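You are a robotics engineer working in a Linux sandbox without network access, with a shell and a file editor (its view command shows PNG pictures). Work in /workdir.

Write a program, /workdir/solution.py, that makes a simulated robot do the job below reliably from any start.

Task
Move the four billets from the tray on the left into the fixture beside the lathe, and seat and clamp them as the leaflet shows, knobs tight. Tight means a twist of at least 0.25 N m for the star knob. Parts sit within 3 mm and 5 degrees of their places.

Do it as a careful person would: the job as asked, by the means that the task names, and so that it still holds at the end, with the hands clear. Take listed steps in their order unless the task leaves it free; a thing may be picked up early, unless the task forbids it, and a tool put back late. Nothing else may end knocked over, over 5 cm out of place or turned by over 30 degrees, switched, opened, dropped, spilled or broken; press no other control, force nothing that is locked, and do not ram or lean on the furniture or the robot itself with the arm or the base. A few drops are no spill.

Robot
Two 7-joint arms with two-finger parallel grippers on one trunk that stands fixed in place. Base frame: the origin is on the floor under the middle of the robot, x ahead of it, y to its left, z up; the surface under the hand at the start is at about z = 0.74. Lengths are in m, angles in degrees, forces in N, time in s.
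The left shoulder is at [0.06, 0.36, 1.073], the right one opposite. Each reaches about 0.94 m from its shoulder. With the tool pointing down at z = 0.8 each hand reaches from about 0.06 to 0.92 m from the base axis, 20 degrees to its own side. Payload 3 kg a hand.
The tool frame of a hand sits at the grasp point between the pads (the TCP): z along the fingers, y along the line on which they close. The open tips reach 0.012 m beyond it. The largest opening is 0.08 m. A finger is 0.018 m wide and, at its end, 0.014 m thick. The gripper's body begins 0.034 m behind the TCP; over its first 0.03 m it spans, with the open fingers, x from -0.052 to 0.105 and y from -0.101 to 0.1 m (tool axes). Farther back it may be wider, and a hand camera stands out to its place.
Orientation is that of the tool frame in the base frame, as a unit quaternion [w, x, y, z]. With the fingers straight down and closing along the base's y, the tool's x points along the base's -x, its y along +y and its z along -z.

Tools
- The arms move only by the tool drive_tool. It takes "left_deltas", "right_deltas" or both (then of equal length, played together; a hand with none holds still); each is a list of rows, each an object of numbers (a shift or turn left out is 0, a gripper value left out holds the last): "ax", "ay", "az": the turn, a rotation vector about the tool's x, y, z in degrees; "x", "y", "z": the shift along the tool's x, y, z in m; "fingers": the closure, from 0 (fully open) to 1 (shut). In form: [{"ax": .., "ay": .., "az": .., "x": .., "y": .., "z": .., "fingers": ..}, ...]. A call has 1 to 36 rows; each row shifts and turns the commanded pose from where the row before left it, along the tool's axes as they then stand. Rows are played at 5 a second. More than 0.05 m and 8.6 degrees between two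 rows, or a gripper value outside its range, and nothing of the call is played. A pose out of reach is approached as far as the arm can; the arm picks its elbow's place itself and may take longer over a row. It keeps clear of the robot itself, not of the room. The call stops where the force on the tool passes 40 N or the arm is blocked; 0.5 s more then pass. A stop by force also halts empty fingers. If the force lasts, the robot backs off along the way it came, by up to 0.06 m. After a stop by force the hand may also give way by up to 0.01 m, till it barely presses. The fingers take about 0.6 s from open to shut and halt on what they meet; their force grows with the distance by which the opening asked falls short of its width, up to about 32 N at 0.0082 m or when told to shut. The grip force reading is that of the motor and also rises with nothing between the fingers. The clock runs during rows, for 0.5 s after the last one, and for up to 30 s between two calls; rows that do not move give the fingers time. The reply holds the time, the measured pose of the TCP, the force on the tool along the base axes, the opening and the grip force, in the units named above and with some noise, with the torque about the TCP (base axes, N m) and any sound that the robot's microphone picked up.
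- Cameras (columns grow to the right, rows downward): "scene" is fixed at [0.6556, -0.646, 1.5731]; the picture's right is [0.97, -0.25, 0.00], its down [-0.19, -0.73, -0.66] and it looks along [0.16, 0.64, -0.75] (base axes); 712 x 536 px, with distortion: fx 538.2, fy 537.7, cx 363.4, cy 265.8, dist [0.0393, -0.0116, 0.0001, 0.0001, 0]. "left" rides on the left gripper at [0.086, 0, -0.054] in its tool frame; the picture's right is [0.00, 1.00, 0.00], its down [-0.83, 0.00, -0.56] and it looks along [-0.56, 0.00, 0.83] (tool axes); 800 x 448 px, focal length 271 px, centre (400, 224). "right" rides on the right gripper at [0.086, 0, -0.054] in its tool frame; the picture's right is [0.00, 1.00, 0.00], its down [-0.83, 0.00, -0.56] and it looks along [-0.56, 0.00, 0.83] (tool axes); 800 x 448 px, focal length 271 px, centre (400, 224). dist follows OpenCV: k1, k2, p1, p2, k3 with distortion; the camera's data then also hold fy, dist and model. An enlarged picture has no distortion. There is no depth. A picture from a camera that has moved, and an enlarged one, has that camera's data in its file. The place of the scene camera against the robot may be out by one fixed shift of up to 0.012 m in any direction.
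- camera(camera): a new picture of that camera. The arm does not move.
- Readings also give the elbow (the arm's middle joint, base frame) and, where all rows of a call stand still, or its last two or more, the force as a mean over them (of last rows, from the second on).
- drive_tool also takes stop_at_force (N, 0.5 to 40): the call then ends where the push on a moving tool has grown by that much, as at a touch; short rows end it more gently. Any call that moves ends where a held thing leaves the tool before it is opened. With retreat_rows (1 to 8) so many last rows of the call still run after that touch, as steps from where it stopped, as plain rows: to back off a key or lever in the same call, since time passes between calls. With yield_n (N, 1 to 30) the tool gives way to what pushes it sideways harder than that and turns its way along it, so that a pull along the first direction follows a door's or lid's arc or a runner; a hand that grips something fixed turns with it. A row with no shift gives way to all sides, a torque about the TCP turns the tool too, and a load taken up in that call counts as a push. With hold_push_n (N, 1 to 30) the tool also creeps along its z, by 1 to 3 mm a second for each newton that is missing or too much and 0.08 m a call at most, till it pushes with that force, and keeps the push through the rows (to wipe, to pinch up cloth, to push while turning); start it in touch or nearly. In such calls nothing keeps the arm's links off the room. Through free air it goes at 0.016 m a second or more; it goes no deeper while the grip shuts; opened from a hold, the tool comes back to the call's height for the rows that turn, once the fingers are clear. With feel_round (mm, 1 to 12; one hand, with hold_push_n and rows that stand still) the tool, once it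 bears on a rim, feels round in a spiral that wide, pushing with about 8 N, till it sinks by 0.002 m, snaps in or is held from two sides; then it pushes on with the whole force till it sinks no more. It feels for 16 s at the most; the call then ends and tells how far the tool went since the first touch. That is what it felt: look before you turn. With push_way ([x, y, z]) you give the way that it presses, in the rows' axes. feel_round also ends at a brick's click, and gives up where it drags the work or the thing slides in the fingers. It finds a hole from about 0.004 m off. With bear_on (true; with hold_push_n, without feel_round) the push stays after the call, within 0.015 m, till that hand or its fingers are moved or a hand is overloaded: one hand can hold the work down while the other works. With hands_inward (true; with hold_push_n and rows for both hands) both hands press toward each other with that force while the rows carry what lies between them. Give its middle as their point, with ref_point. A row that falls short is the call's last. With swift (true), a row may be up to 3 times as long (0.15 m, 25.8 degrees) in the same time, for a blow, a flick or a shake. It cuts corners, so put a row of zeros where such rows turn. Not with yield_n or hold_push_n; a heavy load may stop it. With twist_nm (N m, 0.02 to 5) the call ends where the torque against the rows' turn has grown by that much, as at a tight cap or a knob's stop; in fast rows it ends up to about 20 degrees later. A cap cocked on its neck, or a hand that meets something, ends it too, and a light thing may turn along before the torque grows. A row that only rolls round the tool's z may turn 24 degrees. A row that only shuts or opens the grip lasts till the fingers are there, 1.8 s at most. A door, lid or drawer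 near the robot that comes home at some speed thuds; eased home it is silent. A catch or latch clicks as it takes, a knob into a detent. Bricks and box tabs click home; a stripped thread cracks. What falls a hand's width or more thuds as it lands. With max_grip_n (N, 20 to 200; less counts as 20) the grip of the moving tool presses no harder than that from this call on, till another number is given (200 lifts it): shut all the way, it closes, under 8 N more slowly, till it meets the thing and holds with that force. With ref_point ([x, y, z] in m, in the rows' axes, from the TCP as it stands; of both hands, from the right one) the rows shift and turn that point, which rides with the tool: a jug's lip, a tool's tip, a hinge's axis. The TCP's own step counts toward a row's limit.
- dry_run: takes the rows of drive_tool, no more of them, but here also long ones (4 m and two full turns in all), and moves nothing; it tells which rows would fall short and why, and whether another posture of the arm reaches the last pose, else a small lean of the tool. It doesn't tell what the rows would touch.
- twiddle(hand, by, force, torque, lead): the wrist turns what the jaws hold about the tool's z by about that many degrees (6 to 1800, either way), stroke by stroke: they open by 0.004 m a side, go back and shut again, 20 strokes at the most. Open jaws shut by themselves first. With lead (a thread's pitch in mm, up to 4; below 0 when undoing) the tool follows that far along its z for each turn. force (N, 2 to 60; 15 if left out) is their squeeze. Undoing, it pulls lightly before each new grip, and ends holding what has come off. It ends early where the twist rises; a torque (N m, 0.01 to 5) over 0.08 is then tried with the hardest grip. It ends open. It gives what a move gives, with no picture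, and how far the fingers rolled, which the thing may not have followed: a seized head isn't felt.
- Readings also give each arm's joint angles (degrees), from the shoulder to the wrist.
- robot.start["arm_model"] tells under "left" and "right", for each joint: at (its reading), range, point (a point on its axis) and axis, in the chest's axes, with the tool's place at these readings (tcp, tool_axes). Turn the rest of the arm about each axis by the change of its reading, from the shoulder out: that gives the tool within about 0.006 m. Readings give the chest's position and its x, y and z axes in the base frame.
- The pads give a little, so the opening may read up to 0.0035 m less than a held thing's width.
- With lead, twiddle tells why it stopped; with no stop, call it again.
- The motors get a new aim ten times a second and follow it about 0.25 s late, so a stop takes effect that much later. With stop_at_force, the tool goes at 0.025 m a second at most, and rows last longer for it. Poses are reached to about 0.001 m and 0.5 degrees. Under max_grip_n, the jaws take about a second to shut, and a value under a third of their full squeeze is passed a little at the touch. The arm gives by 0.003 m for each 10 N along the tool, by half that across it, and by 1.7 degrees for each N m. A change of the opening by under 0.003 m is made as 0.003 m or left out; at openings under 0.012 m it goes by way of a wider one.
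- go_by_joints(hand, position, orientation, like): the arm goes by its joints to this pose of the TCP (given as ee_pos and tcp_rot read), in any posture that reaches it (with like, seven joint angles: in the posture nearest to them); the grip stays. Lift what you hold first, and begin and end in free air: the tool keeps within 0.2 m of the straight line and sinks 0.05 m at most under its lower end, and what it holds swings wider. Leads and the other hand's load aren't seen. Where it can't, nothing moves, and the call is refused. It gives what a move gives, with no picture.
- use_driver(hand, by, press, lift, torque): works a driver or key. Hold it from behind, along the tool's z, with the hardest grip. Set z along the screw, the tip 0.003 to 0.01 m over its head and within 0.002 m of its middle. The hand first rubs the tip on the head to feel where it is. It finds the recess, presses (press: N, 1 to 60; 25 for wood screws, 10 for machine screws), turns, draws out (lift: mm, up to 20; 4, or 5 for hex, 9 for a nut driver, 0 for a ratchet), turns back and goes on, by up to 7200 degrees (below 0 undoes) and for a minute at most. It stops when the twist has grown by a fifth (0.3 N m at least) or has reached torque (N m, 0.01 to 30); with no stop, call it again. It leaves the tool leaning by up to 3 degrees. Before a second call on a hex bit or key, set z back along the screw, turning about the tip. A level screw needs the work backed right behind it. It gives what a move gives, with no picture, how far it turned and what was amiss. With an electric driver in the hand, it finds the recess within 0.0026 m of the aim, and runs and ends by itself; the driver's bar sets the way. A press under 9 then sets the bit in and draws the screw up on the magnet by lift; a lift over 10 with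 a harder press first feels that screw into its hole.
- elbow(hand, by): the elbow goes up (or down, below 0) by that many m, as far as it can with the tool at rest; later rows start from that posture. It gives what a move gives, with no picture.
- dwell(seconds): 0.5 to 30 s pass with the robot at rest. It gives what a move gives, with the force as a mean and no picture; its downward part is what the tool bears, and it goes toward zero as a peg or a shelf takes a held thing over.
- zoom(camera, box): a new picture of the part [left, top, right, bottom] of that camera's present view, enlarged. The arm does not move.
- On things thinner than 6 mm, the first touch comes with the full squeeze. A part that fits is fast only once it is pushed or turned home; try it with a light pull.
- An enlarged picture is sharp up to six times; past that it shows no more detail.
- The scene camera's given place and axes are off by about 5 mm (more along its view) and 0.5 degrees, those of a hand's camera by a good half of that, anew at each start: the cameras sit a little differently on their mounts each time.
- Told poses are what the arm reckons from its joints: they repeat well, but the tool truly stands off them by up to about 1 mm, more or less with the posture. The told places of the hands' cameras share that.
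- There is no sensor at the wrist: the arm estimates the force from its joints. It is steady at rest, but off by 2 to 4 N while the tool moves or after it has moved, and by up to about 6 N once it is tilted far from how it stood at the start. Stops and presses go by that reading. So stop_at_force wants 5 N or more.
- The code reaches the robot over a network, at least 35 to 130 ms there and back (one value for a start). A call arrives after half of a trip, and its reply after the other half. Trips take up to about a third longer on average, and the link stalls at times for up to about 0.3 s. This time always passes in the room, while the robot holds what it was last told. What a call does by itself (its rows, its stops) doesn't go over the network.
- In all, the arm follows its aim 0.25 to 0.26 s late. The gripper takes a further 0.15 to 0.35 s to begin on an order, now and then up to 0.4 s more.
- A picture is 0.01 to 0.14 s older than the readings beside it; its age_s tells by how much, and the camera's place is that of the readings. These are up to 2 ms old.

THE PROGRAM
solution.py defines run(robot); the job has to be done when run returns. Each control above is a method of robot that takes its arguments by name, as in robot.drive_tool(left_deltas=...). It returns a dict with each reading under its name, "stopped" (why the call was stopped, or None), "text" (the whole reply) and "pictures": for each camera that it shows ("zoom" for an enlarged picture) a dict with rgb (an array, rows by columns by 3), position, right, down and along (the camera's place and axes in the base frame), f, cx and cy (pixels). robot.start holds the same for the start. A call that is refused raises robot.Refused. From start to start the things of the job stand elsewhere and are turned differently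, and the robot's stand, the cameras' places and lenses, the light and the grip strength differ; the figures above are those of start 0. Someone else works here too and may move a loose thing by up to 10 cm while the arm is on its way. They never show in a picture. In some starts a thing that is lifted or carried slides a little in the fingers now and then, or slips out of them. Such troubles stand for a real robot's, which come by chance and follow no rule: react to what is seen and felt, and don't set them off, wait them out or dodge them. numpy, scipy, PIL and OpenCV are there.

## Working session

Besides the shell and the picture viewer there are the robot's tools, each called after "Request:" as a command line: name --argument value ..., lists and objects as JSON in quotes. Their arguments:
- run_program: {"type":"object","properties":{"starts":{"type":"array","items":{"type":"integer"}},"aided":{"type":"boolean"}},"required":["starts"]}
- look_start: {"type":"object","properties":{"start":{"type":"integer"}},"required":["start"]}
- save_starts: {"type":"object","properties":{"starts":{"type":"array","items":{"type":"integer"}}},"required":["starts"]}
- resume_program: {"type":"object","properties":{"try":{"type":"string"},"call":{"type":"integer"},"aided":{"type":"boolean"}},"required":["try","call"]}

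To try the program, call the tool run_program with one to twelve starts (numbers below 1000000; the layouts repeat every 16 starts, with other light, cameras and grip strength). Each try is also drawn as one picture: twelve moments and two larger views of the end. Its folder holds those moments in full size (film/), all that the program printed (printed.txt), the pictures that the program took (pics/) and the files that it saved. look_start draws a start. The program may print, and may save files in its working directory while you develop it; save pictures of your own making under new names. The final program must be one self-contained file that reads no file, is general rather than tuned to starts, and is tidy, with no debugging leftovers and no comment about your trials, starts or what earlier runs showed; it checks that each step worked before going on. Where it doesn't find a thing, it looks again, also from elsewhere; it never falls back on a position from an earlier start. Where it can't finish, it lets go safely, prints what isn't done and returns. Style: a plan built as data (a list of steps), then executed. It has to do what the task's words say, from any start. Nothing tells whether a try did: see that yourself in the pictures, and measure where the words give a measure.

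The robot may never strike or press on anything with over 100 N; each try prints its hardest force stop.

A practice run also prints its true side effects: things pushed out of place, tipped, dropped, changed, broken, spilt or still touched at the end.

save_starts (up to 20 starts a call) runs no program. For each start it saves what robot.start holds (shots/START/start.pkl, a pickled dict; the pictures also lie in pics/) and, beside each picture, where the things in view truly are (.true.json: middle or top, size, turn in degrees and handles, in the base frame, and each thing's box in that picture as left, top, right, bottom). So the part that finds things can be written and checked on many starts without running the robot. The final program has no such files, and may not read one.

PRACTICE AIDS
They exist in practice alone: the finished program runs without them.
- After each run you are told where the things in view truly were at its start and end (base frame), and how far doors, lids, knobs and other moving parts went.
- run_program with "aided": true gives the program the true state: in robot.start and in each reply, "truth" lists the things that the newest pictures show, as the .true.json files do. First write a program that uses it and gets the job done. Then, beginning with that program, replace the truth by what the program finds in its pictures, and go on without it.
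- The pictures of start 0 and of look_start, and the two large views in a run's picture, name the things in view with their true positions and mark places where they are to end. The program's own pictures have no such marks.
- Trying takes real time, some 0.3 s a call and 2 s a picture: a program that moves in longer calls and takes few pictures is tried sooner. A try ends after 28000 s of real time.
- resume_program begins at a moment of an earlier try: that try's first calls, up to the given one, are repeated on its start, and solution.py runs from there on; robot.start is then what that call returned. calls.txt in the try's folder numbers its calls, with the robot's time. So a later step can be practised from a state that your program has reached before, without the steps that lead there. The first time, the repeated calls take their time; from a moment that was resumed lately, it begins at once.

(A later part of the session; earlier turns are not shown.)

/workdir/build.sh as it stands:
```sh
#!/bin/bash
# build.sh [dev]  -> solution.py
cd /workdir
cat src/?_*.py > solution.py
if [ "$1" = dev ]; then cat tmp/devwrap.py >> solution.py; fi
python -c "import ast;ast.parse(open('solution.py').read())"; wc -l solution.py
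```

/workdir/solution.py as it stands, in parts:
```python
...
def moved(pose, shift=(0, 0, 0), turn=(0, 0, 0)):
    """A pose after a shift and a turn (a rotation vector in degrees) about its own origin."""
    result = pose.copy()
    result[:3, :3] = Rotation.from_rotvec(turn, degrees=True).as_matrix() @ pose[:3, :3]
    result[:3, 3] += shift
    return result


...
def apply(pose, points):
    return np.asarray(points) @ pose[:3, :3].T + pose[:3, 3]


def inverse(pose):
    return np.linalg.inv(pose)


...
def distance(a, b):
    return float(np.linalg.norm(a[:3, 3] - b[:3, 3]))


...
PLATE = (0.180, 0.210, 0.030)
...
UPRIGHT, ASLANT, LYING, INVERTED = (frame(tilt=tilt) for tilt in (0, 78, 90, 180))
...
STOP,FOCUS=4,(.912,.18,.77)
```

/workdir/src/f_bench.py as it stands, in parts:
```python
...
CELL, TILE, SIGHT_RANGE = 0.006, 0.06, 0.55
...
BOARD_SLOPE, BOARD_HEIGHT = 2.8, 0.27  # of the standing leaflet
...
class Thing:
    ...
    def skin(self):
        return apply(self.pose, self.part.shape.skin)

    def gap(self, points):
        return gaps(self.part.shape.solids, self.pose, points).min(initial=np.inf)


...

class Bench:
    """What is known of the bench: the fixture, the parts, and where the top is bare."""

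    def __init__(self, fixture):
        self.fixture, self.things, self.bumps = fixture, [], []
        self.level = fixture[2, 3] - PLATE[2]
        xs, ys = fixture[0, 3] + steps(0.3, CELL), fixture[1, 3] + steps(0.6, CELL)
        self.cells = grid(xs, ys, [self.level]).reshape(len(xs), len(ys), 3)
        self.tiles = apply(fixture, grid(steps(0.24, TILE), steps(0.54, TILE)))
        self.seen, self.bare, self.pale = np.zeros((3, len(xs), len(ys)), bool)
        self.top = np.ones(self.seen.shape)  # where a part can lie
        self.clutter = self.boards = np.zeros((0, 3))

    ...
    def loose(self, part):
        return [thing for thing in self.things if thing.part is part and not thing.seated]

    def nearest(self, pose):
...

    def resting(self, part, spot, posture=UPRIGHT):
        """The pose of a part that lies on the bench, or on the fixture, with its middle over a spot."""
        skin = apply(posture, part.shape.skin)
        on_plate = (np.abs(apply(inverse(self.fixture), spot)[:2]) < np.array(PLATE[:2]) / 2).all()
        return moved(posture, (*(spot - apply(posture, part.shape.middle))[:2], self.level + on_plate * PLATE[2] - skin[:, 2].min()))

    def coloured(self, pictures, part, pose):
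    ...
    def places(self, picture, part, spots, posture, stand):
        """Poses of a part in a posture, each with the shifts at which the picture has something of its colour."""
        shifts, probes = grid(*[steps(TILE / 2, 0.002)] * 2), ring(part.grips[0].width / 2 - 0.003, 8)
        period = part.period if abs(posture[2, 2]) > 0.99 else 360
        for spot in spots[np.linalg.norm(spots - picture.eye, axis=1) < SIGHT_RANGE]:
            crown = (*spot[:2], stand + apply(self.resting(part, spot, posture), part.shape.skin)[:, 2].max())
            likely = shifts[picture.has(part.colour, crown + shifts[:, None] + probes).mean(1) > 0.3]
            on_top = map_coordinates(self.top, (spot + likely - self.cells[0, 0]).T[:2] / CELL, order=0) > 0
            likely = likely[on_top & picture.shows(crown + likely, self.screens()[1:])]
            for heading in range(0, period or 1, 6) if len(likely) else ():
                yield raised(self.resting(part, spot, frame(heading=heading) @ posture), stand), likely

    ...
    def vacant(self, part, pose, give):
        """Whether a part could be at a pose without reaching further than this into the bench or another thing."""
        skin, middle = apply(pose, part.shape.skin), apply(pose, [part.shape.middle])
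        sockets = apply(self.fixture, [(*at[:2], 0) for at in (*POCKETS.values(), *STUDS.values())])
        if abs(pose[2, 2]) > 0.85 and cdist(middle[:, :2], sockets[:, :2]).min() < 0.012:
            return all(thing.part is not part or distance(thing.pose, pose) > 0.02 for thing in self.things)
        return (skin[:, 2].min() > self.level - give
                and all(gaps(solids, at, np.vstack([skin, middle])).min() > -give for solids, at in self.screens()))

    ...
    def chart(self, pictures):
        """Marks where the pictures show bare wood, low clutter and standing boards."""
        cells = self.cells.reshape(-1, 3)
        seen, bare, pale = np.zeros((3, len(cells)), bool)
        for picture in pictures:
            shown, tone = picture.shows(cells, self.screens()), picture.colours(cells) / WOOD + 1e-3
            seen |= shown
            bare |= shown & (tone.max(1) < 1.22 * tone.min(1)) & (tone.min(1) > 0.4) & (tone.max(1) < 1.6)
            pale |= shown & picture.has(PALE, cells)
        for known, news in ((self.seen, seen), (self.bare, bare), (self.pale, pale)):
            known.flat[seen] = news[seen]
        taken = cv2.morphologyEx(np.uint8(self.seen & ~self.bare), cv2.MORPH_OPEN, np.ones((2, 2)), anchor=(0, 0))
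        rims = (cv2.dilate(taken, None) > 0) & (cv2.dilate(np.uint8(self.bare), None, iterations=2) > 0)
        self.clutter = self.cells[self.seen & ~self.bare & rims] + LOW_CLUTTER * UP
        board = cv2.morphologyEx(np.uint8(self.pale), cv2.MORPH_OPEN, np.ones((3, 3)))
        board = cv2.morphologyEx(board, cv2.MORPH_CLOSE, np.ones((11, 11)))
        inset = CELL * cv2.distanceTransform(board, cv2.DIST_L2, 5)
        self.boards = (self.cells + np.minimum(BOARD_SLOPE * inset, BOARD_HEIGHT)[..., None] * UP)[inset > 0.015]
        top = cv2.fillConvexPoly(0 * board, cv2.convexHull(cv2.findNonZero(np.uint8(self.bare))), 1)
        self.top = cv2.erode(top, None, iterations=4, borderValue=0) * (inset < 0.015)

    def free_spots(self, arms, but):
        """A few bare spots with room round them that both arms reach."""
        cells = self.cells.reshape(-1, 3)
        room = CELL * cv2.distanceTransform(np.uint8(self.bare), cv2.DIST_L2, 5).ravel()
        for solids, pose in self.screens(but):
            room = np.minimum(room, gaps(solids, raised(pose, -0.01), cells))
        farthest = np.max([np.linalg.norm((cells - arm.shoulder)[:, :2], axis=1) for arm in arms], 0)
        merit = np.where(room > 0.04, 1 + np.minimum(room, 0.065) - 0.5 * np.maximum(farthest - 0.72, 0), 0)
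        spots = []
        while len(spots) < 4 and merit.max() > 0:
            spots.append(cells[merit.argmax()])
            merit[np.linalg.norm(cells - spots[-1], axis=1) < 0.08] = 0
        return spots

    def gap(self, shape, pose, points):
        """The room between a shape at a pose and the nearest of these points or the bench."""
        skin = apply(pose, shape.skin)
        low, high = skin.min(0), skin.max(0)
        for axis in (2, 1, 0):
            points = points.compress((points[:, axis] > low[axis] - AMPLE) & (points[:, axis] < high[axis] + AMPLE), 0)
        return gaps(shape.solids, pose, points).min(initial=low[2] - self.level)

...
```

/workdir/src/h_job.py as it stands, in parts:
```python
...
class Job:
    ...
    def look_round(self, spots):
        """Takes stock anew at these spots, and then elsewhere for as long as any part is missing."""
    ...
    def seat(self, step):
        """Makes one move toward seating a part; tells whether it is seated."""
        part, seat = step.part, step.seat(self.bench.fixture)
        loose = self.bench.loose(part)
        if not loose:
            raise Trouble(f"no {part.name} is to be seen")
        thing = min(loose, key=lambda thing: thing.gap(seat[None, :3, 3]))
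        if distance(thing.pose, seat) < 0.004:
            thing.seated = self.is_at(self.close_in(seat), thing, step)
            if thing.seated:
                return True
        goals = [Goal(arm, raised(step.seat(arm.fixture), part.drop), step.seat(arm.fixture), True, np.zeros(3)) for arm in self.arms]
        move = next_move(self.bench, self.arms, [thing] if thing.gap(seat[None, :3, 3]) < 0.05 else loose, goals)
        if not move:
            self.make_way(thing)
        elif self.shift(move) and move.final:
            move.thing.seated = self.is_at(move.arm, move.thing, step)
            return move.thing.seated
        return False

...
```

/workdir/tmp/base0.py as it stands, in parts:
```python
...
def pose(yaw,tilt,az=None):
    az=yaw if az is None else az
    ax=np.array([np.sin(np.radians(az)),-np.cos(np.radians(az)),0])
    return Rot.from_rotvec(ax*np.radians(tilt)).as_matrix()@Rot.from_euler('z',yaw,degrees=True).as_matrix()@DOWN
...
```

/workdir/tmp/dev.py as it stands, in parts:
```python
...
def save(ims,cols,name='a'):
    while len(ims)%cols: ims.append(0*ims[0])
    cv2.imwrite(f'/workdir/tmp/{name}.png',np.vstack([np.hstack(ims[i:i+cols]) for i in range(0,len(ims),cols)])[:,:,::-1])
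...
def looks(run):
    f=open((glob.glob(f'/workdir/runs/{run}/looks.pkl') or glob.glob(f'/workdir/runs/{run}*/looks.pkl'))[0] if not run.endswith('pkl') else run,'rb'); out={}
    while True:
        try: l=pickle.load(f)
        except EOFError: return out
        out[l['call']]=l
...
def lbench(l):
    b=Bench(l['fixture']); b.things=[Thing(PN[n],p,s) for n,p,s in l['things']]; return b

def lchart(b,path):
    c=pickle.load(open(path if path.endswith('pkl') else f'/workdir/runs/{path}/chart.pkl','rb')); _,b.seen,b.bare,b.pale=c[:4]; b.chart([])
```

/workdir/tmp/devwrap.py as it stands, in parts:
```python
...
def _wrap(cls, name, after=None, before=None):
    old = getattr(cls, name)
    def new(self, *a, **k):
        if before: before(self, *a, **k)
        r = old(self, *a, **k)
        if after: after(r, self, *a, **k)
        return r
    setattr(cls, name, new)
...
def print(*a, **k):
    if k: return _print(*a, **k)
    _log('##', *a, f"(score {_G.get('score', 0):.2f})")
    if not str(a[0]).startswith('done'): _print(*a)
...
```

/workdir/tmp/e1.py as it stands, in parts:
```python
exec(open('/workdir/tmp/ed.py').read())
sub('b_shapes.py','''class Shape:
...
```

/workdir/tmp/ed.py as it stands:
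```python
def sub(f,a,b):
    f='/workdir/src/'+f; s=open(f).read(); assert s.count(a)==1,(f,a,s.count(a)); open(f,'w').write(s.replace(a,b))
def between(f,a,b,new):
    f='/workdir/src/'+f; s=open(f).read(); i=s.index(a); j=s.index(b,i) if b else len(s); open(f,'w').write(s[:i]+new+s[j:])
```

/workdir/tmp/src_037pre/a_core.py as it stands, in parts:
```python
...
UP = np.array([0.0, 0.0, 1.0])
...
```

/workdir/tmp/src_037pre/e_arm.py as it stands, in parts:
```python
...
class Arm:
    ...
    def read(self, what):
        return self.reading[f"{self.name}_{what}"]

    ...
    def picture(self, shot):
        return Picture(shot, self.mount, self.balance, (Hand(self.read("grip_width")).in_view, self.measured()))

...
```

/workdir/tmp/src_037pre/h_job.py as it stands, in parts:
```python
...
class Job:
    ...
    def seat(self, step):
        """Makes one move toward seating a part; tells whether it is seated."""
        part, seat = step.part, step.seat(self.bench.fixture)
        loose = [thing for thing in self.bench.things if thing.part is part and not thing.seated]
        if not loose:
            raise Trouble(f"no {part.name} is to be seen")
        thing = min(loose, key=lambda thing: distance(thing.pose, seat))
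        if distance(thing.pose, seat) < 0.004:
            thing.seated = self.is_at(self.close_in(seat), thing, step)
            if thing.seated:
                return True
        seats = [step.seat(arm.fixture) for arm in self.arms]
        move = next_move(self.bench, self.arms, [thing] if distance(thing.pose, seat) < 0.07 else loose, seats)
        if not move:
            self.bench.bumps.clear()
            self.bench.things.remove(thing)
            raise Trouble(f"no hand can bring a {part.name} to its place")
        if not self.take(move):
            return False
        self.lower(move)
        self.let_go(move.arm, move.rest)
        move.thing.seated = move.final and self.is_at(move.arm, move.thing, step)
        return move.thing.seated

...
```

```bash
cd /workdir && cut -c1-200 runs/037_start77/trace.txt | head -120
```

```text
[5 237s 204r] stock True missing [('star knob', -2), ('bronze seat bush', 1), ('short brass billet', -2), ('long aluminium billet', -2), ('strap clamp', -2)]
[6 251s 222r]   stray 0.78 [998.  205.9 766.1] [0. 0. 0.]
[7 251s 224r]   seen True bronze seat bush 0.77 [996.7 206.2 768.1] [0. 0. 0.] lean 0 err [0.7 0.2 0.1] ttilt 0
[12 294s 308r] stock True missing [('star knob', -2), ('short brass billet', -2), ('long aluminium billet', -2), ('strap clamp', -2)]
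[13 327s 394r]   stray 0.60 [1032.7 -286.7  814.9] [-61.4  84.4 -20.1]
[14 327s 396r]   seen False strap clamp 0.51 [1029.7 -287.   815.1] [-26.3  81.  -55.6] lean 85 err [136.9  -0.6  55.3] ttilt 0
[19 344s 411r] stock True missing [('star knob', -2), ('short brass billet', -2), ('long aluminium billet', -2), ('strap clamp', -2)]
[24 386s 484r] stock True missing [('star knob', -2), ('short brass billet', -2), ('long aluminium billet', -2), ('strap clamp', -2)]
[26 420s 524r]   stray 0.81 [1001.8  127.8  783.2] [-89.6  78.3  12. ]
[27 420s 525r]   seen False long aluminium billet 0.54 [1002.5  128.1  782.8] [-83.9  78.5   6.2] lean 79 err [ 235.4 -208.7   -5.6] ttilt 0
[28 422s 526r]   stray 0.81 [1005.   129.   780.6] [-71.1  78.6  -6.1]
[29 422s 527r]   seen False long aluminium billet 0.56 [1007.5  130.   778.5] [-109.6   76.3   31.2] lean 78 err [ 240.3 -206.9  -10.1] ttilt 0
[30 424s 528r]   stray 0.81 [1012.3  131.5  774.2] [-74.7  79.5  -3.7]
[31 424s 529r]   seen False long aluminium billet 0.52 [1011.2  131.4  771.1] [-111.7   79.3   35.7] lean 81 err [ 245.5 -205.5  -15.6] ttilt 0
[32 426s 530r]   stray 0.81 [1013.8  132.4  773. ] [-80.7  78.6   3.3]
[33 426s 531r]   seen False long aluminium billet 0.53 [1014.8  132.6  769.6] [-109.3   79.9   32.7] lean 82 err [ 248.7 -204.5  -16.9] ttilt 0
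[34 429s 533r]   stray 0.81 [1033.5   61.5  755.8] [-42.2  78.7 143.8]
[35 429s 534r]   seen False long aluminium billet 0.58 [1036.    62.1  756.5] [ -9.9  73.2 113.3] lean 97 err [ 252.9 -202.5  -20.2] ttilt 0
[36 432s 535r]   stray 0.80 [1012.8  132.1  773.9] [-73.   78.5  -4.4]
[37 432s 537r]   seen False long aluminium billet 0.59 [1022.2  135.1  764.8] [-43.3  80.  -32.3] lean 82 err [ 256.2 -201.9  -21.8] ttilt 0
[38 434s 538r]   stray 0.66 [1027.    69.8  772.6] [-75.   77.8  -2.9]
[39 434s 539r]   seen False long aluminium billet 0.46 [1025.5   69.2  772.5] [-111.4   76.7   33. ] lean 79 err [ 258.4 -267.7  -15.8] ttilt 0
[39 434s 539r]   stray 0.66 [1027.    69.8  772.6] [-75.   77.8  -2.9]
[40 434s 540r]   seen False long aluminium billet 0.47 [1027.3   70.1  772.1] [-82.8  79.8   2.9] lean 80 err [ 258.8 -267.2  -15.6] ttilt 0
[42 448s 549r]   stray 0.66 [1040.3   -2.6  758.6] [ -71.9   86.3 -177. ]
[43 448s 551r]   seen False long aluminium billet 0.60 [1036.4   -4.5  764.5] [-129.4   79.8 -126.9] lean 96 err [ 252.3 -269.3  -12.5] ttilt 0
[45 461s 559r]   stray 0.65 [1020.6   69.8  774.6] [-73.1  78.   -0.5]
[46 461s 560r]   seen False long aluminium billet 0.46 [1019.4   69.3  775.3] [-73.2  77.5   0.8] lean 78 err [ 255.5 -266.6  -13.7] ttilt 0
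[48 474s 567r]   stray 0.64 [1039.    -3.2  757.7] [-57.9  87.9 164.1]
[49 474s 568r]   seen False long aluminium billet 0.54 [1043.1    0.   753.7] [-66.6  84.1 178.7] lean 96 err [ 254.1 -266.4  -23.4] ttilt 0
[50 476s 569r]   stray 0.61 [1044.4   -0.6  755.8] [ -93.3   84.7 -152.8]
[51 476s 571r]   seen False long aluminium billet 0.59 [1041.7   -2.   759.1] [ -86.9   82.1 -171.7] lean 98 err [ 259.3 -266.6  -16.8] ttilt 0
[51 476s 614r] MOVE right strap clamp relay 0.05 w24 lean 0>0 pick [ 822.3 -332.9  775.1] [148.1   0.    0. ] sl 38 put [640.4 -69.5 764.4] [45.  0.  0.] sl 149
[54 514s 641r]   on True strap clamp 0.84 [ 857.1 -353.4  768.9] [148.2   0.    0. ] lean 0 err [0.1 0.6 1.2] ttilt 0
[58 520s 646r]   feel 10 left [-0.2  0.  -0.1] F [-0.2  0.4 -0.5]
[59 522s 648r]   took True 0.0238 36.9
[61 527s 656r]   hold 0.82 loc [-0.1  0.1  1.5] shift [0.1 0.  0.9] turn [ 0.  -0.  -0.2] err [0.5 0.8 1.5] ttilt 0
[67 534s 665r]   ease True probes 0 left [ 0.1 -0.1  1.6] cmd [0. 0. 0.]
[69 537s 669r] MOVE left strap clamp relay 0.2 w24 lean 0>15 pick [ 583.8 -126.1  762.4] [-135.  -38.    0.] sl 71 put [912.9 219.9 810.5] [170.7 -23.    0. ] sl 9
[74 555s 683r]   on True strap clamp 0.83 [611.8 -97.5 760.8] [-135.1   -0.     0. ] lean 0 err [-0.2  0.5  2.1] ttilt 0
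[78 561s 687r]   feel 10 left [-0.3 -0.  -0.4] F [-2.2 -0.6 -1. ]
[79 562s 690r]   took True 0.0238 37.0
[81 570s 707r]   hold 0.95 loc [0. 0. 0.] shift [0.4 0.1 1. ] turn [-0.   0.3  0.1] err [0.1 0.3 1.6] ttilt 16
[88 577s 718r]   ease True probes 0 left [ 0.3 -0.7 -0.2] cmd [0. 0. 0.]
[89 583s 731r]   feel 15 left [1.  0.3 0.6] F [ 0.2 -1.  -4.7]
[92 594s 750r]    stop drive_tool stopped in row 5 (left hand): the force on the tool changed by as much as was asked; the commanded pose now lies on the row's line, as far along as th
[92 594s 750r]    afresh [0.1 1.1 4.4] [-0.2  0.3 -0.1]
[92 594s 750r]   feel 7 left [0.1 1.1 4.4] F [ 0.1 -1.2 -3.9]
[98 608s 763r] stock True missing [('star knob', -2), ('bronze seat bush', 1), ('short brass billet', -2), ('long aluminium billet', -2), ('strap clamp', -2)]
[99 621s 777r]   stray 0.83 [904.9 222.1 767.4] [0. 0. 0.]
[100 621s 779r]   seen True bronze seat bush 0.82 [904.6 222.1 767.8] [0. 0. 0.] lean 0 err [ 0.6  0.1 -0.2] ttilt 0
[101 640s 806r]   stray 0.64 [1018.7   62.7  775.8] [78.9 75.1 -9.1]
[102 640s 808r]   seen False long aluminium billet 0.51 [1018.5   62.8  775.4] [ 80.2  75.2 -11.2] lean 75 err [ 256.7 -204.4  -15.1] ttilt 0
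[103 642s 810r]   stray 0.63 [1012.2   65.6  776.4] [46.5 76.  21.5]
[104 642s 811r]   seen False long aluminium billet 0.50 [1016.    64.5  777.2] [40.8 77.2 26.5] lean 79 err [ 254.8 -202.5  -11.2] ttilt 0
[105 644s 813r]   stray 0.62 [1015.5   64.6  778.4] [66.6 77.3  0.7]
[106 644s 814r]   seen False long aluminium billet 0.50 [1015.9   64.5  776.9] [71.4 79.  -3.4] lean 79 err [ 254.8 -202.4  -11.2] ttilt 0
[107 646s 816r]   stray 0.61 [1013.1   65.4  776.6] [37.5 74.4 29.9]
[108 646s 817r]   seen False long aluminium billet 0.50 [1014.6   64.9  777.7] [52.8 78.6 14.5] lean 79 err [ 253.6 -202.   -10.5] ttilt 0
[109 648s 819r]   stray 0.60 [1017.2   63.4  775.5] [38.6 75.8 26. ]
[110 648s 820r]   seen False long aluminium billet 0.50 [1016.6   64.3  776.7] [30.6 76.6 37. ] lean 79 err [ 255.2 -202.5  -11.3] ttilt 0
[111 650s 821r]   stray 0.60 [1022.5   61.9  775.4] [55.8 71.4 21.7]
[112 650s 823r]   seen False long aluminium billet 0.49 [1022.4   61.5  776. ] [49.4 70.1 27.4] lean 72 err [ 254.6 -204.4  -16.4] ttilt 0
[113 682s 876r]   stray 0.58 [759.8  64.5 777.2] [ 4.7  1.3 31.3]
[114 682s 878r]   seen False strap clamp 0.43 [759.6  63.8 777.7] [-0.2 -0.2 39.3] lean 39 err [148.6 -86.7  20.9] ttilt 0
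[114 682s 878r]   stray 0.58 [759.8  64.5 777.2] [ 4.7  1.3 31.3]
[115 682s 880r]   seen False strap clamp 0.46 [759.7  64.1 778. ] [ 1.4  1.6 39.3] lean 39 err [148.7 -86.4  21.2] ttilt 0
[120 697s 894r] stock True missing [('star knob', -2), ('short brass billet', -2), ('long aluminium billet', -2), ('strap clamp', -2)]
[121 724s 932r]   stray 0.74 [1025.8 -283.5  757.2] [-25.3  84.4 119.4]
[122 724s 933r]   seen True long aluminium billet 0.73 [1024.8 -283.5  758.7] [ -7.3  76.8 101.5] lean 93 err [ 247.2 -547.1  -20.6] ttilt 0
[127 766s 982r] stock True missing [('star knob', -2), ('short brass billet', -2), ('long aluminium billet', -2), ('strap clamp', -2)]
[128 786s 1008r]   stray 0.60 [1047.1  135.8  785.8] [62.4 82.5 14.7]
[129 786s 1009r]   seen True long aluminium billet 0.63 [1043.8  137.2  786.6] [48.4 85.4 31.7] lean 86 err [ 275.2 -126.9    3. ] ttilt 0
[134 832s 1080r] stock True missing [('star knob', -2), ('short brass billet', -2), ('long aluminium billet', -2), ('strap clamp', -2)]
[135 867s 1128r]   stray 0.56 [1024.4   -7.8  775.7] [-79.3  77.    2. ]
[136 867s 1130r]   seen True long aluminium billet 0.55 [1016.    -9.5  775.4] [-73.   78.6  -2.6] lean 79 err [ 250.1 -346.2  -13. ] ttilt 0
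[137 899s 1191r]   stray 0.65 [1031.  -182.6  767.2] [ 79.8  -7.9 -14.9]
[138 899s 1193r]   seen False strap clamp 0.53 [1029.1 -182.   768. ] [ 79.2  -8.3 -21.2] lean 23 err [137.9 111.2   1. ] ttilt 0
[139 901s 1195r]   stray 0.65 [1023.2 -180.3  772. ] [-101.6    9.6   27.7]
[140 901s 1196r]   seen False strap clamp 0.53 [1024.1 -180.6  770.4] [-100.6    8.5   31.8] lean 33 err [134.4 112.5   4. ] ttilt 0
[141 903s 1197r]   stray 0.65 [1025.5 -180.7  772.6] [81.9 -6.3 -9.1]
[142 903s 1199r]   seen False strap clamp 0.52 [1028.5 -181.8  769.1] [ 81.1  -7.1 -15.2] lean 17 err [136.6 111.8   1.8] ttilt 0
[143 905s 1200r]   stray 0.65 [1028.  -182.   769.2] [-97.3   5.7  17.7]
[144 905s 1201r]   seen False strap clamp 0.54 [1029.4 -182.3  767.8] [-99.3   7.2  20.2] lean 21 err [138.2 111.2   0.7] ttilt 0
[145 907s 1203r]   stray 0.63 [1021.5 -181.   767.1] [-101.4    8.9   70.1]
[146 907s 1204r]   seen False strap clamp 0.47 [1022.6 -180.6  765.5] [-102.5   10.2   71.9] lean 72 err [136.6 112.1   3.8] ttilt 0
[146 907s 1205r] MOVE left bronze seat bush final 0.12 w52 lean 0>0 pick [904.6 222.1 769.8] [-15.  24.   0.] sl 12 put [732.1 -99.8 785.9] [ 0. 24.  0.] sl 45
[150 923s 1220r]   on True bronze seat bush 0.79 [904.  222.1 768.6] [-15.   0.   0.] lean 0 err [-0.   0.1  0.6] ttilt 0
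[154 929s 1225r]   feel 10 left [-0.3  0.2 -0.1] F [-2.7 -0.5 -0.6]
[155 931s 1227r]   took True 0.0515 36.9
[157 938s 1240r]   hold 0.78 loc [-0.4  0.3  0.8] shift [ 0.1  0.7 -0.4] turn [ 0.1 -0.  -0.1] err [0.2 0.9 0.7] ttilt 0
[167 948s 1257r]   ease True probes 0 left [-0.   0.3 -0. ] cmd [0. 0. 0.]
[170 951s 1261r]   on True bronze seat bush 0.81 [731.9 -99.5 780.5] [0. 0. 0.] lean 0 err [-0.1  0.5  0.5] ttilt 0
[170 951s 1261r]   is_at True [-0.2  0.3  0.7] [-0.  0.  0.]
[170 951s 1261r] ## done: seat the near right bronze seat bush (score 0.81)
```

View /workdir/runs/037_start77/film.png

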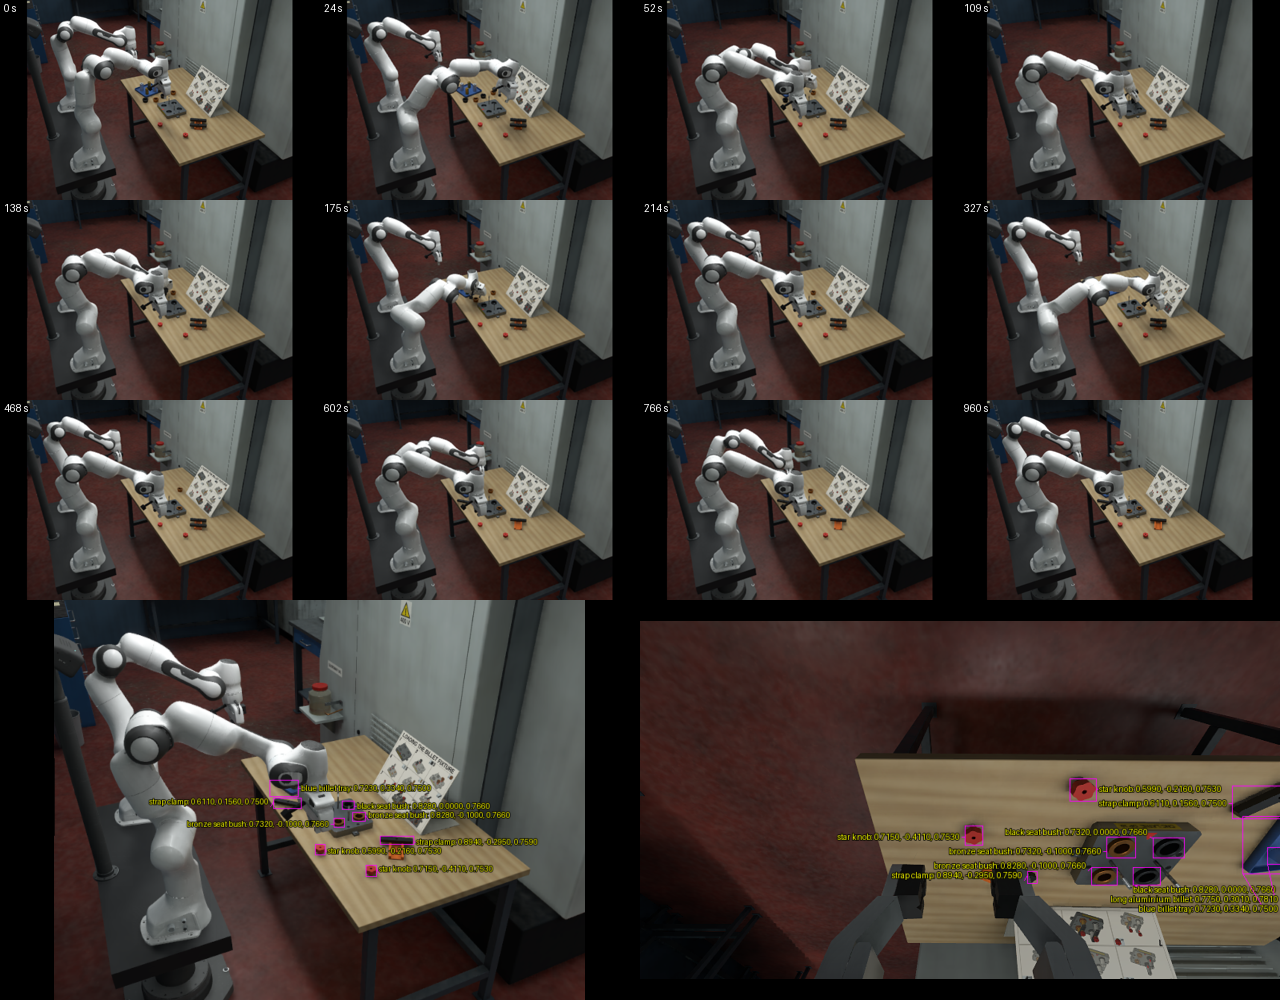

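```bash
cd /workdir && python - <<'EOF'
exec(open('/workdir/tmp/ed.py').read())
between('f_bench.py','        board = cv2.morphologyEx(np.uint8(self.pale)','    def free_spots(','''        board = cv2.morphologyEx(np.uint8(self.pale), cv2.MORPH_OPEN, np.ones((3, 3)))
        board = large_patches(cv2.morphologyEx(board, cv2.MORPH_CLOSE, np.ones((11, 11))))
        inset = CELL * cv2.distanceTransform(board, cv2.DIST_L2, 5)
        self.boards = (self.cells + np.minimum(BOARD_SLOPE * inset, BOARD_HEIGHT)[..., None] * UP)[inset > 0.015]
        self.top = cv2.erode(large_patches(self.bare), None, iterations=4, borderValue=0) > cv2.dilate(board, None, iterations=2)

    def on_top(self, points):
        return map_coordinates(np.uint8(self.top), (points - self.cells[0, 0]).T[:2] / CELL, order=0) > 0

''')
sub('f_bench.py','''            on_top = map_coordinates(self.top, (spot + likely - self.cells[0, 0]).T[:2] / CELL, order=0) > 0
            likely = likely[on_top & picture.shows''','''            likely = likely[self.on_top(spot + likely) & picture.shows''')
sub('f_bench.py','''        return (skin[:, 2].min() > self.level - give
''','''        return (self.on_top(middle).all() and skin[:, 2].min() > self.level - give
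''')
sub('f_bench.py','self.top = np.ones(self.seen.shape)  # where','self.top = ~self.seen  # where')
sub('f_bench.py','''class Bench:''','''def large_patches(mask):
    """The patches of a chart that are larger than any part, filled out to their convex hulls."""
    filled = np.zeros(mask.shape, np.uint8)
    for outline in cv2.findContours(np.uint8(mask), cv2.RETR_EXTERNAL, cv2.CHAIN_APPROX_SIMPLE)[0]:
        if cv2.contourArea(outline) * CELL ** 2 > 0.007:
            cv2.fillConvexPoly(filled, cv2.convexHull(outline), 1)
    return filled


class Bench:''')
EOF
cat > tmp/v9.py <<'EOF'
exec(open('/workdir/tmp/dev.py').read())
ims=[]
for run in sys.argv[1:]:
    L=looks(run); l=L[max(L)]; b=lbench(l); lchart(b,run)
    im=np.zeros(b.seen.shape+(3,),np.uint8)
    im[b.seen]=(60,60,60); im[b.bare]=(160,130,80); im[b.pale&~b.bare]=(200,200,255)
    im[~b.top,0]=255
    i=np.round((b.boards[:,:2]-b.cells[0,0,:2])/CELL).astype(int); im[i[:,0],i[:,1],1]=0
    ims.append(cv2.resize(im[::-1,::-1],None,fx=2,fy=2,interpolation=cv2.INTER_NEAREST))
save(ims,3)
EOF
python tmp/v9.py 037_start77 036_start12 $(ls runs | grep 033)
```

```text
(no output)
```

View /workdir/tmp/a.png

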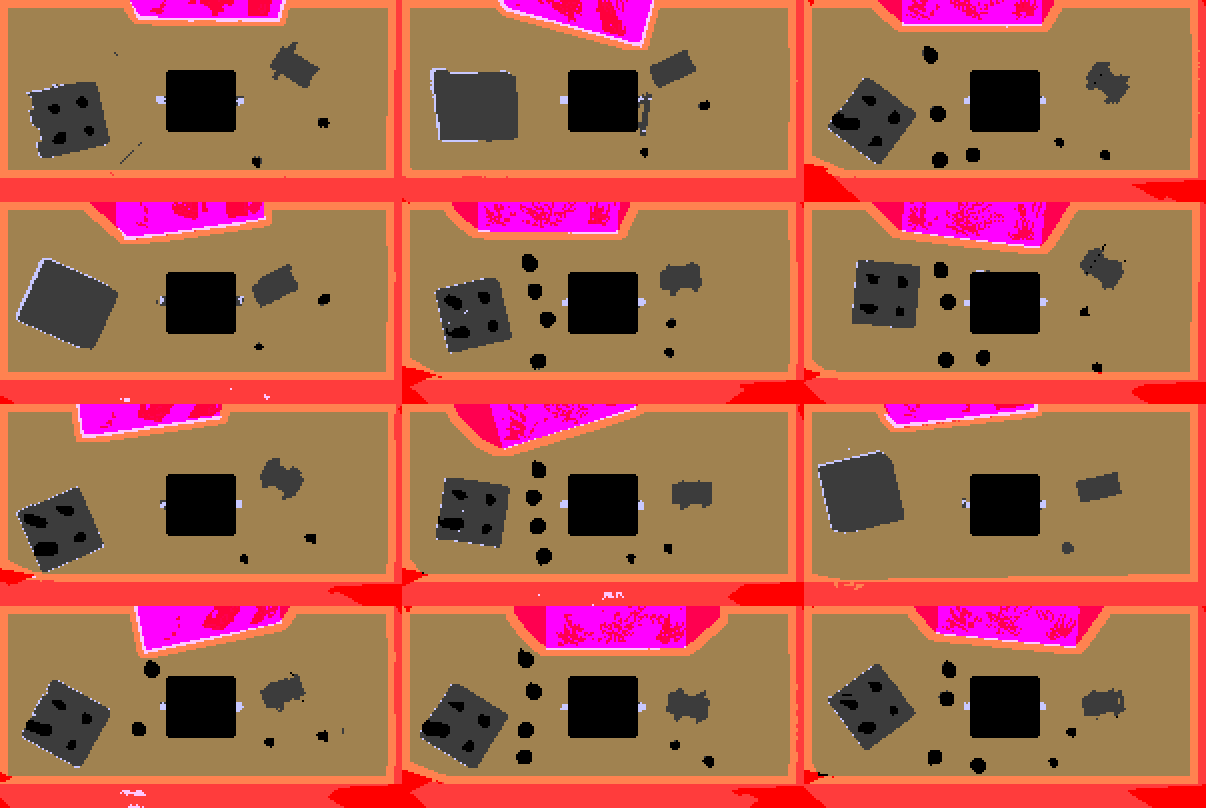

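```bash
cd /workdir && cat > tmp/x5.py <<'EOF'
# look round at the focus, then go on with the plan until STOP steps are done
def experiment(job):
    job.bench.things=[t for t in job.bench.things if t.seated or t.part.name.split()[-1]!=LOST or np.linalg.norm(t.pose[:2,3]-FOCUS[:2])>FORGET]
    job.look_round([np.array(FOCUS)])
def _stop(j,step):
    if j.done>=STOP: raise SystemExit
_wrap(Job,'seat',None,_stop); _wrap(Job,'tighten',None,_stop)
EOF
grep -n -E "MOVE|##|stock|DROP" runs/030_start6/trace.txt | cut -c1-170 | awk -F'[][ ]' '$2>330 && $2<380'; python - <<'EOF'
exec(open('/workdir/tmp/dev.py').read())
for run,c in (('030_start6',363),('030_start3',75)):
    L=looks(run); print(run,[(n[:12],p[:3,3].round(3).tolist(),s) for n,p,s in L[c]['things']], L[c]['width'])
EOF
```

```text
127:[331 573s 640r] ## done: seat the near right short brass billet (score 0.78)
128:[331 573s 641r] MOVE right strap clamp final 0.07 w24 lean 0>0 pick [ 858.  -318.6  764.8] [8. 8. 0.] sl 26 put [781.1  -1.6 835.4] [-0.1  8.   0. ] sl 26
133:[341 597s 657r] DROP strap clamp [ 857.8 -318.4  859.3] [ 8. -0.  0.]
134:[341 597s 657r] ## seat the left strap clamp: the right arm dropped it on purpose (score 0.84)
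135:[348 614s 674r] stock True missing []
137:[348 614s 675r] MOVE right strap clamp final 0.07 w24 lean 0>0 pick [ 848.5 -249.4  764.5] [7.9 8.  0. ] sl 29 put [781.1  -1.6 835.4] [-0.1  8.   0. ] sl 26
142:[356 640s 702r] DROP strap clamp [781.1  -1.6 889.4] [-0.1 -0.  -0. ]
143:[356 640s 702r] ## seat the left strap clamp: the right arm dropped it on purpose (score 0.84)
144:[363 656s 874r] stock True missing []
146:[363 656s 874r] MOVE right strap clamp final 0.06 w24 lean 0>0 pick [ 865.6 -318.9  763.1] [ 8. 10.  0.] sl 24 put [781.1  -1.6 835.4] [-0.1 10.   0. ] sl 31
156:[372 703s 900r] DROP strap clamp [ 850.  -261.2  889.4] [ 6.6 -0.   0. ]
157:[372 703s 900r] ## seat the left strap clamp: the right arm dropped it on purpose (score 0.85)
158:[379 719s 1137r] stock True missing [('strap clamp', 1)]
030_start6 [('star knob', [0.634, -0.248, 0.767], False), ('star knob', [0.719, -0.254, 0.767], False), ('bronze seat ', [0.734, -0.099, 0.782], True), ('black seat b', [0.83, 0.0, 0.781], True), ('black seat b', [0.734, 0.0, 0.781], True), ('long alumini', [0.734, 0.001, 0.829], True), ('bronze seat ', [0.828, -0.102, 0.779], True), ('long alumini', [0.83, 0.001, 0.828], True), ('short brass ', [0.827, -0.102, 0.813], True), ('short brass ', [0.734, -0.099, 0.814], True), ('strap clamp', [0.866, -0.319, 0.768], False)] 0.008
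030_start3 [('star knob', [0.616, -0.195, 0.768], False), ('star knob', [0.705, -0.248, 0.769], False), ('bronze seat ', [0.606, 0.03, 0.769], False), ('bronze seat ', [0.891, 0.116, 0.769], False), ('black seat b', [0.805, 0.124, 0.769], False), ('short brass ', [0.788, 0.399, 0.805], False), ('short brass ', [0.77, 0.278, 0.805], False), ('long alumini', [0.718, 0.347, 0.818], False), ('long alumini', [0.839, 0.33, 0.818], False), ('strap clamp', [0.784, -0.31, 0.771], False), ('strap clamp', [0.793, -0.379, 0.771], False)] 0.0799
```

```bash
cd /workdir && python tmp/mkres.py 030_start6 363 tmp/x5.py && echo "STOP,FOCUS,LOST,FORGET=9,np.array((.78,0,.77)),'clamp',.1" >> solution.py
```

```text
1562 solution.py
```

Request:
resume_program --try "030_start6" --call 363 --aided true

```text
start 6: the program ran to its end; ended at 738 s after 34 calls; force stops 0; side effects: none; picture: runs/038_start6/film.png
truly, at the start (base frame, m): black seat bush middle [0.607, 0.145, 0.754], turned -111.0 degrees; long aluminium billet middle [0.691, 0.364, 0.781], turned -77.0 degrees; black seat bush middle [0.814, 0.154, 0.754], turned -82.0 degrees; long aluminium billet middle [0.794, 0.299, 0.781], turned -77.0 degrees; strap clamp middle [0.848, -0.247, 0.759], turned -82.0 degrees; bronze seat bush middle [0.731, 0.117, 0.754], turned -102.0 degrees; short brass billet middle [0.71, 0.28, 0.775], turned -77.0 degrees; bronze seat bush middle [0.899, 0.169, 0.754], turned -68.0 degrees; short brass billet middle [0.775, 0.383, 0.775], turned -77.0 degrees; strap clamp middle [0.857, -0.317, 0.759], turned -82.0 degrees; star knob middle [0.719, -0.253, 0.753], turned -72.0 degrees; star knob middle [0.634, -0.247, 0.753], turned -115.0 degrees;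 blue billet tray middle [0.742, 0.332, 0.75], turned -77.0 degrees
truly, at the end (base frame, m): black seat bush middle [0.828, 0.0, 0.766], turned -51.0 degrees; long aluminium billet middle [0.828, 0.0, 0.789], turned -73.0 degrees; black seat bush middle [0.732, 0.0, 0.766], turned -114.0 degrees; long aluminium billet middle [0.732, 0.0, 0.789], turned -47.0 degrees; strap clamp middle [0.795, -0.041, 0.782], turned -45.0 degrees; bronze seat bush middle [0.827, -0.1, 0.766], turned -144.0 degrees; short brass billet middle [0.827, -0.1, 0.782], turned -134.0 degrees; bronze seat bush middle [0.732, -0.1, 0.766], turned -55.0 degrees; short brass billet middle [0.732, -0.101, 0.782], turned -126.0 degrees; strap clamp middle [0.78, -0.001, 0.83], turned -90.0 degrees; star knob middle [0.719, -0.253, 0.753], turned -72.0 degrees; star knob middle [0.634, -0.247, 0.753], turned -115.0 degrees; billet fixture leaflet middle [1.081, 0.11, 0.873], turned -91.0 degrees; strap rest middle [0.853, -0.282, 0.748], turned -82.0 degrees; blue billet tray middle [0.742, 0.332, 0.75], turned -77.0 degrees
calls 34 pics 6 sim 738s real 897s cpu 41s mem 181
```

```bash
cd /workdir && cut -c1-200 runs/038_start6/trace.txt | head -40
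```

```text
[4 663s 742r] stock True missing [('strap clamp', 1)]
[5 698s 806r]   stray 0.65 [796.4 -47.1 782.3] [-3.2 -1.8 89.5]
[6 698s 809r]   seen True strap clamp 0.65 [797.1 -32.4 781.3] [ -3.8  -0.2 -88.1] lean 88 err [ 1.6 -0.1 -1. ] ttilt 90
[6 698s 814r] MOVE right strap clamp final 0.06 w24 lean 0>0 pick [ 865.6 -318.9  763.1] [ 8. 10.  0.] sl 24 put [781.1  -1.6 835.4] [-0.1 10.   0. ] sl 31
[9 709s 825r]   on True strap clamp 0.89 [ 865.3 -319.   769. ] [8.2 0.  0. ] lean 0 err [ 0.3 -2.   1.3] ttilt 0
[13 715s 831r]   feel 10 left [-0.3  0.3  0.1] F [0.6 1.1 0.8]
[14 716s 834r]   took True 0.024 35.4
[16 722s 855r]   hold 0.76 loc [-0.6 -0.4  0.4] shift [ 0.5 -1.1  0.5] turn [ 0.1  0.2 -0. ] err [ 0.3 -1.9  1.5] ttilt 0
[31 735s 891r]   ease True probes 0 left [ 0.5 -0.6 -0.1] cmd [0. 0. 0.]
[34 738s 897r]   on True strap clamp 0.77 [780.7  -2.2 839.5] [0.2 0.  0. ] lean 0 err [ 0.7 -1.2  0.7] ttilt 0
[34 738s 897r]   is_at True [-0.3 -0.6  0.1] [0.3 0.  0. ]
[34 738s 897r] ## done: seat the left strap clamp (score 0.77)
```

```bash
cd /workdir && python - <<'EOF'
exec(open('/workdir/tmp/ed.py').read())
sub('f_bench.py','''    def resting(self, part, spot, posture=UPRIGHT):''','''    def over_plate(self, point):
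        return (np.abs(apply(inverse(self.fixture), point)[:2]) < np.array(PLATE[:2]) / 2).all()

    def resting(self, part, spot, posture):''')
sub('f_bench.py','''        skin = apply(posture, part.shape.skin)
        on_plate = (np.abs(apply(inverse(self.fixture), spot)[:2]) < np.array(PLATE[:2]) / 2).all()
        return moved(posture, (*(spot - apply(posture, part.shape.middle))[:2], self.level + on_plate * PLATE[2] - skin[:, 2].min()))
''','''        height = self.level + self.over_plate(spot) * PLATE[2] - apply(posture, part.shape.skin)[:, 2].min()
        return moved(posture, (*(spot - apply(posture, part.shape.middle))[:2], height))
''')
sub('f_bench.py','''        return [thing for thing in self.things if thing.part is part and not thing.seated]
''','''        """The loose parts of a kind; only those that lie on the fixture, if any do."""
        things = [thing for thing in self.things if thing.part is part and not thing.seated]
        return [thing for thing in things if self.over_plate(thing.skin.mean(0))] or things
''')
sub('h_job.py','thing = min(loose, key=lambda thing: thing.gap(seat[None, :3, 3]))','thing = min(loose, key=lambda thing: distance(thing.pose, seat))')
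sub('h_job.py','[thing] if thing.gap(seat[None, :3, 3]) < 0.05 else loose, goals)','loose, goals)')
EOF
python tmp/mkres.py 030_start6 363 tmp/x5.py && echo "STOP,FOCUS,LOST,FORGET=9,np.array((.78,0,.77)),'clamp',.1" >> solution.py
```

```text
1566 solution.py
```

Request:
resume_program --try "030_start6" --call 363 --aided true

```text
start 6: the program ran to its end; ended at 1205 s after 264 calls; force stops 1, the hardest at 46 N; side effects: none; picture: runs/039_start6/film.png
truly, at the start (base frame, m): black seat bush middle [0.607, 0.145, 0.754], turned -111.0 degrees; long aluminium billet middle [0.691, 0.364, 0.781], turned -77.0 degrees; black seat bush middle [0.814, 0.154, 0.754], turned -82.0 degrees; long aluminium billet middle [0.794, 0.299, 0.781], turned -77.0 degrees; strap clamp middle [0.848, -0.247, 0.759], turned -82.0 degrees; bronze seat bush middle [0.731, 0.117, 0.754], turned -102.0 degrees; short brass billet middle [0.71, 0.28, 0.775], turned -77.0 degrees; bronze seat bush middle [0.899, 0.169, 0.754], turned -68.0 degrees; short brass billet middle [0.775, 0.383, 0.775], turned -77.0 degrees; strap clamp middle [0.857, -0.317, 0.759], turned -82.0 degrees; star knob middle [0.719, -0.253, 0.753], turned -72.0 degrees; star knob middle [0.634, -0.247, 0.753], turned -115.0 degrees; blue billet tray middle [0.742, 0.332, 0.75], turned -77.0 degrees
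truly, at the end (base frame, m): black seat bush middle [0.828, 0.0, 0.766], turned -51.0 degrees; long aluminium billet middle [0.828, 0.0, 0.789], turned -73.0 degrees; black seat bush middle [0.732, 0.0, 0.766], turned -114.0 degrees; long aluminium billet middle [0.732, -0.001, 0.789], turned -2.0 degrees; strap clamp middle [0.78, 0.0, 0.83], turned -90.0 degrees; bronze seat bush middle [0.828, -0.1, 0.766], turned -146.0 degrees; short brass billet middle [0.732, -0.1, 0.782], turned 0.0 degrees; bronze seat bush middle [0.732, -0.1, 0.766], turned -56.0 degrees; short brass billet middle [0.828, -0.1, 0.782], turned -122.0 degrees; strap clamp middle [0.865, -0.317, 0.759], turned -82.0 degrees; star knob middle [0.719, -0.253, 0.753], turned -72.0 degrees; star knob middle [0.634, -0.247, 0.753], turned -115.0 degrees; billet fixture leaflet middle [1.081, 0.11, 0.873], turned -91.0 degrees; strap rest middle [0.853, -0.282, 0.748], turned -82.0 degrees; blue billet tray middle [0.755, 0.348, 0.75], turned -75.0 degrees
seat the far right short brass billet: the right arm stopped in row 18 (right hand): the held thing left the tool; the commanded pose is now the measured one
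seat the far right short brass billet: the left arm stopped in row 12 (left hand): the force on the tool passed its limit at 46 N (the readings are from after the stop); the commanded pose is now the measured one
seat the far right short brass billet: the right arm stopped in row 12 (right hand): the held thing left the tool; the commanded pose is now the measured one
calls 264 pics 36 sim 1205s real 801s cpu 115s mem 193
```

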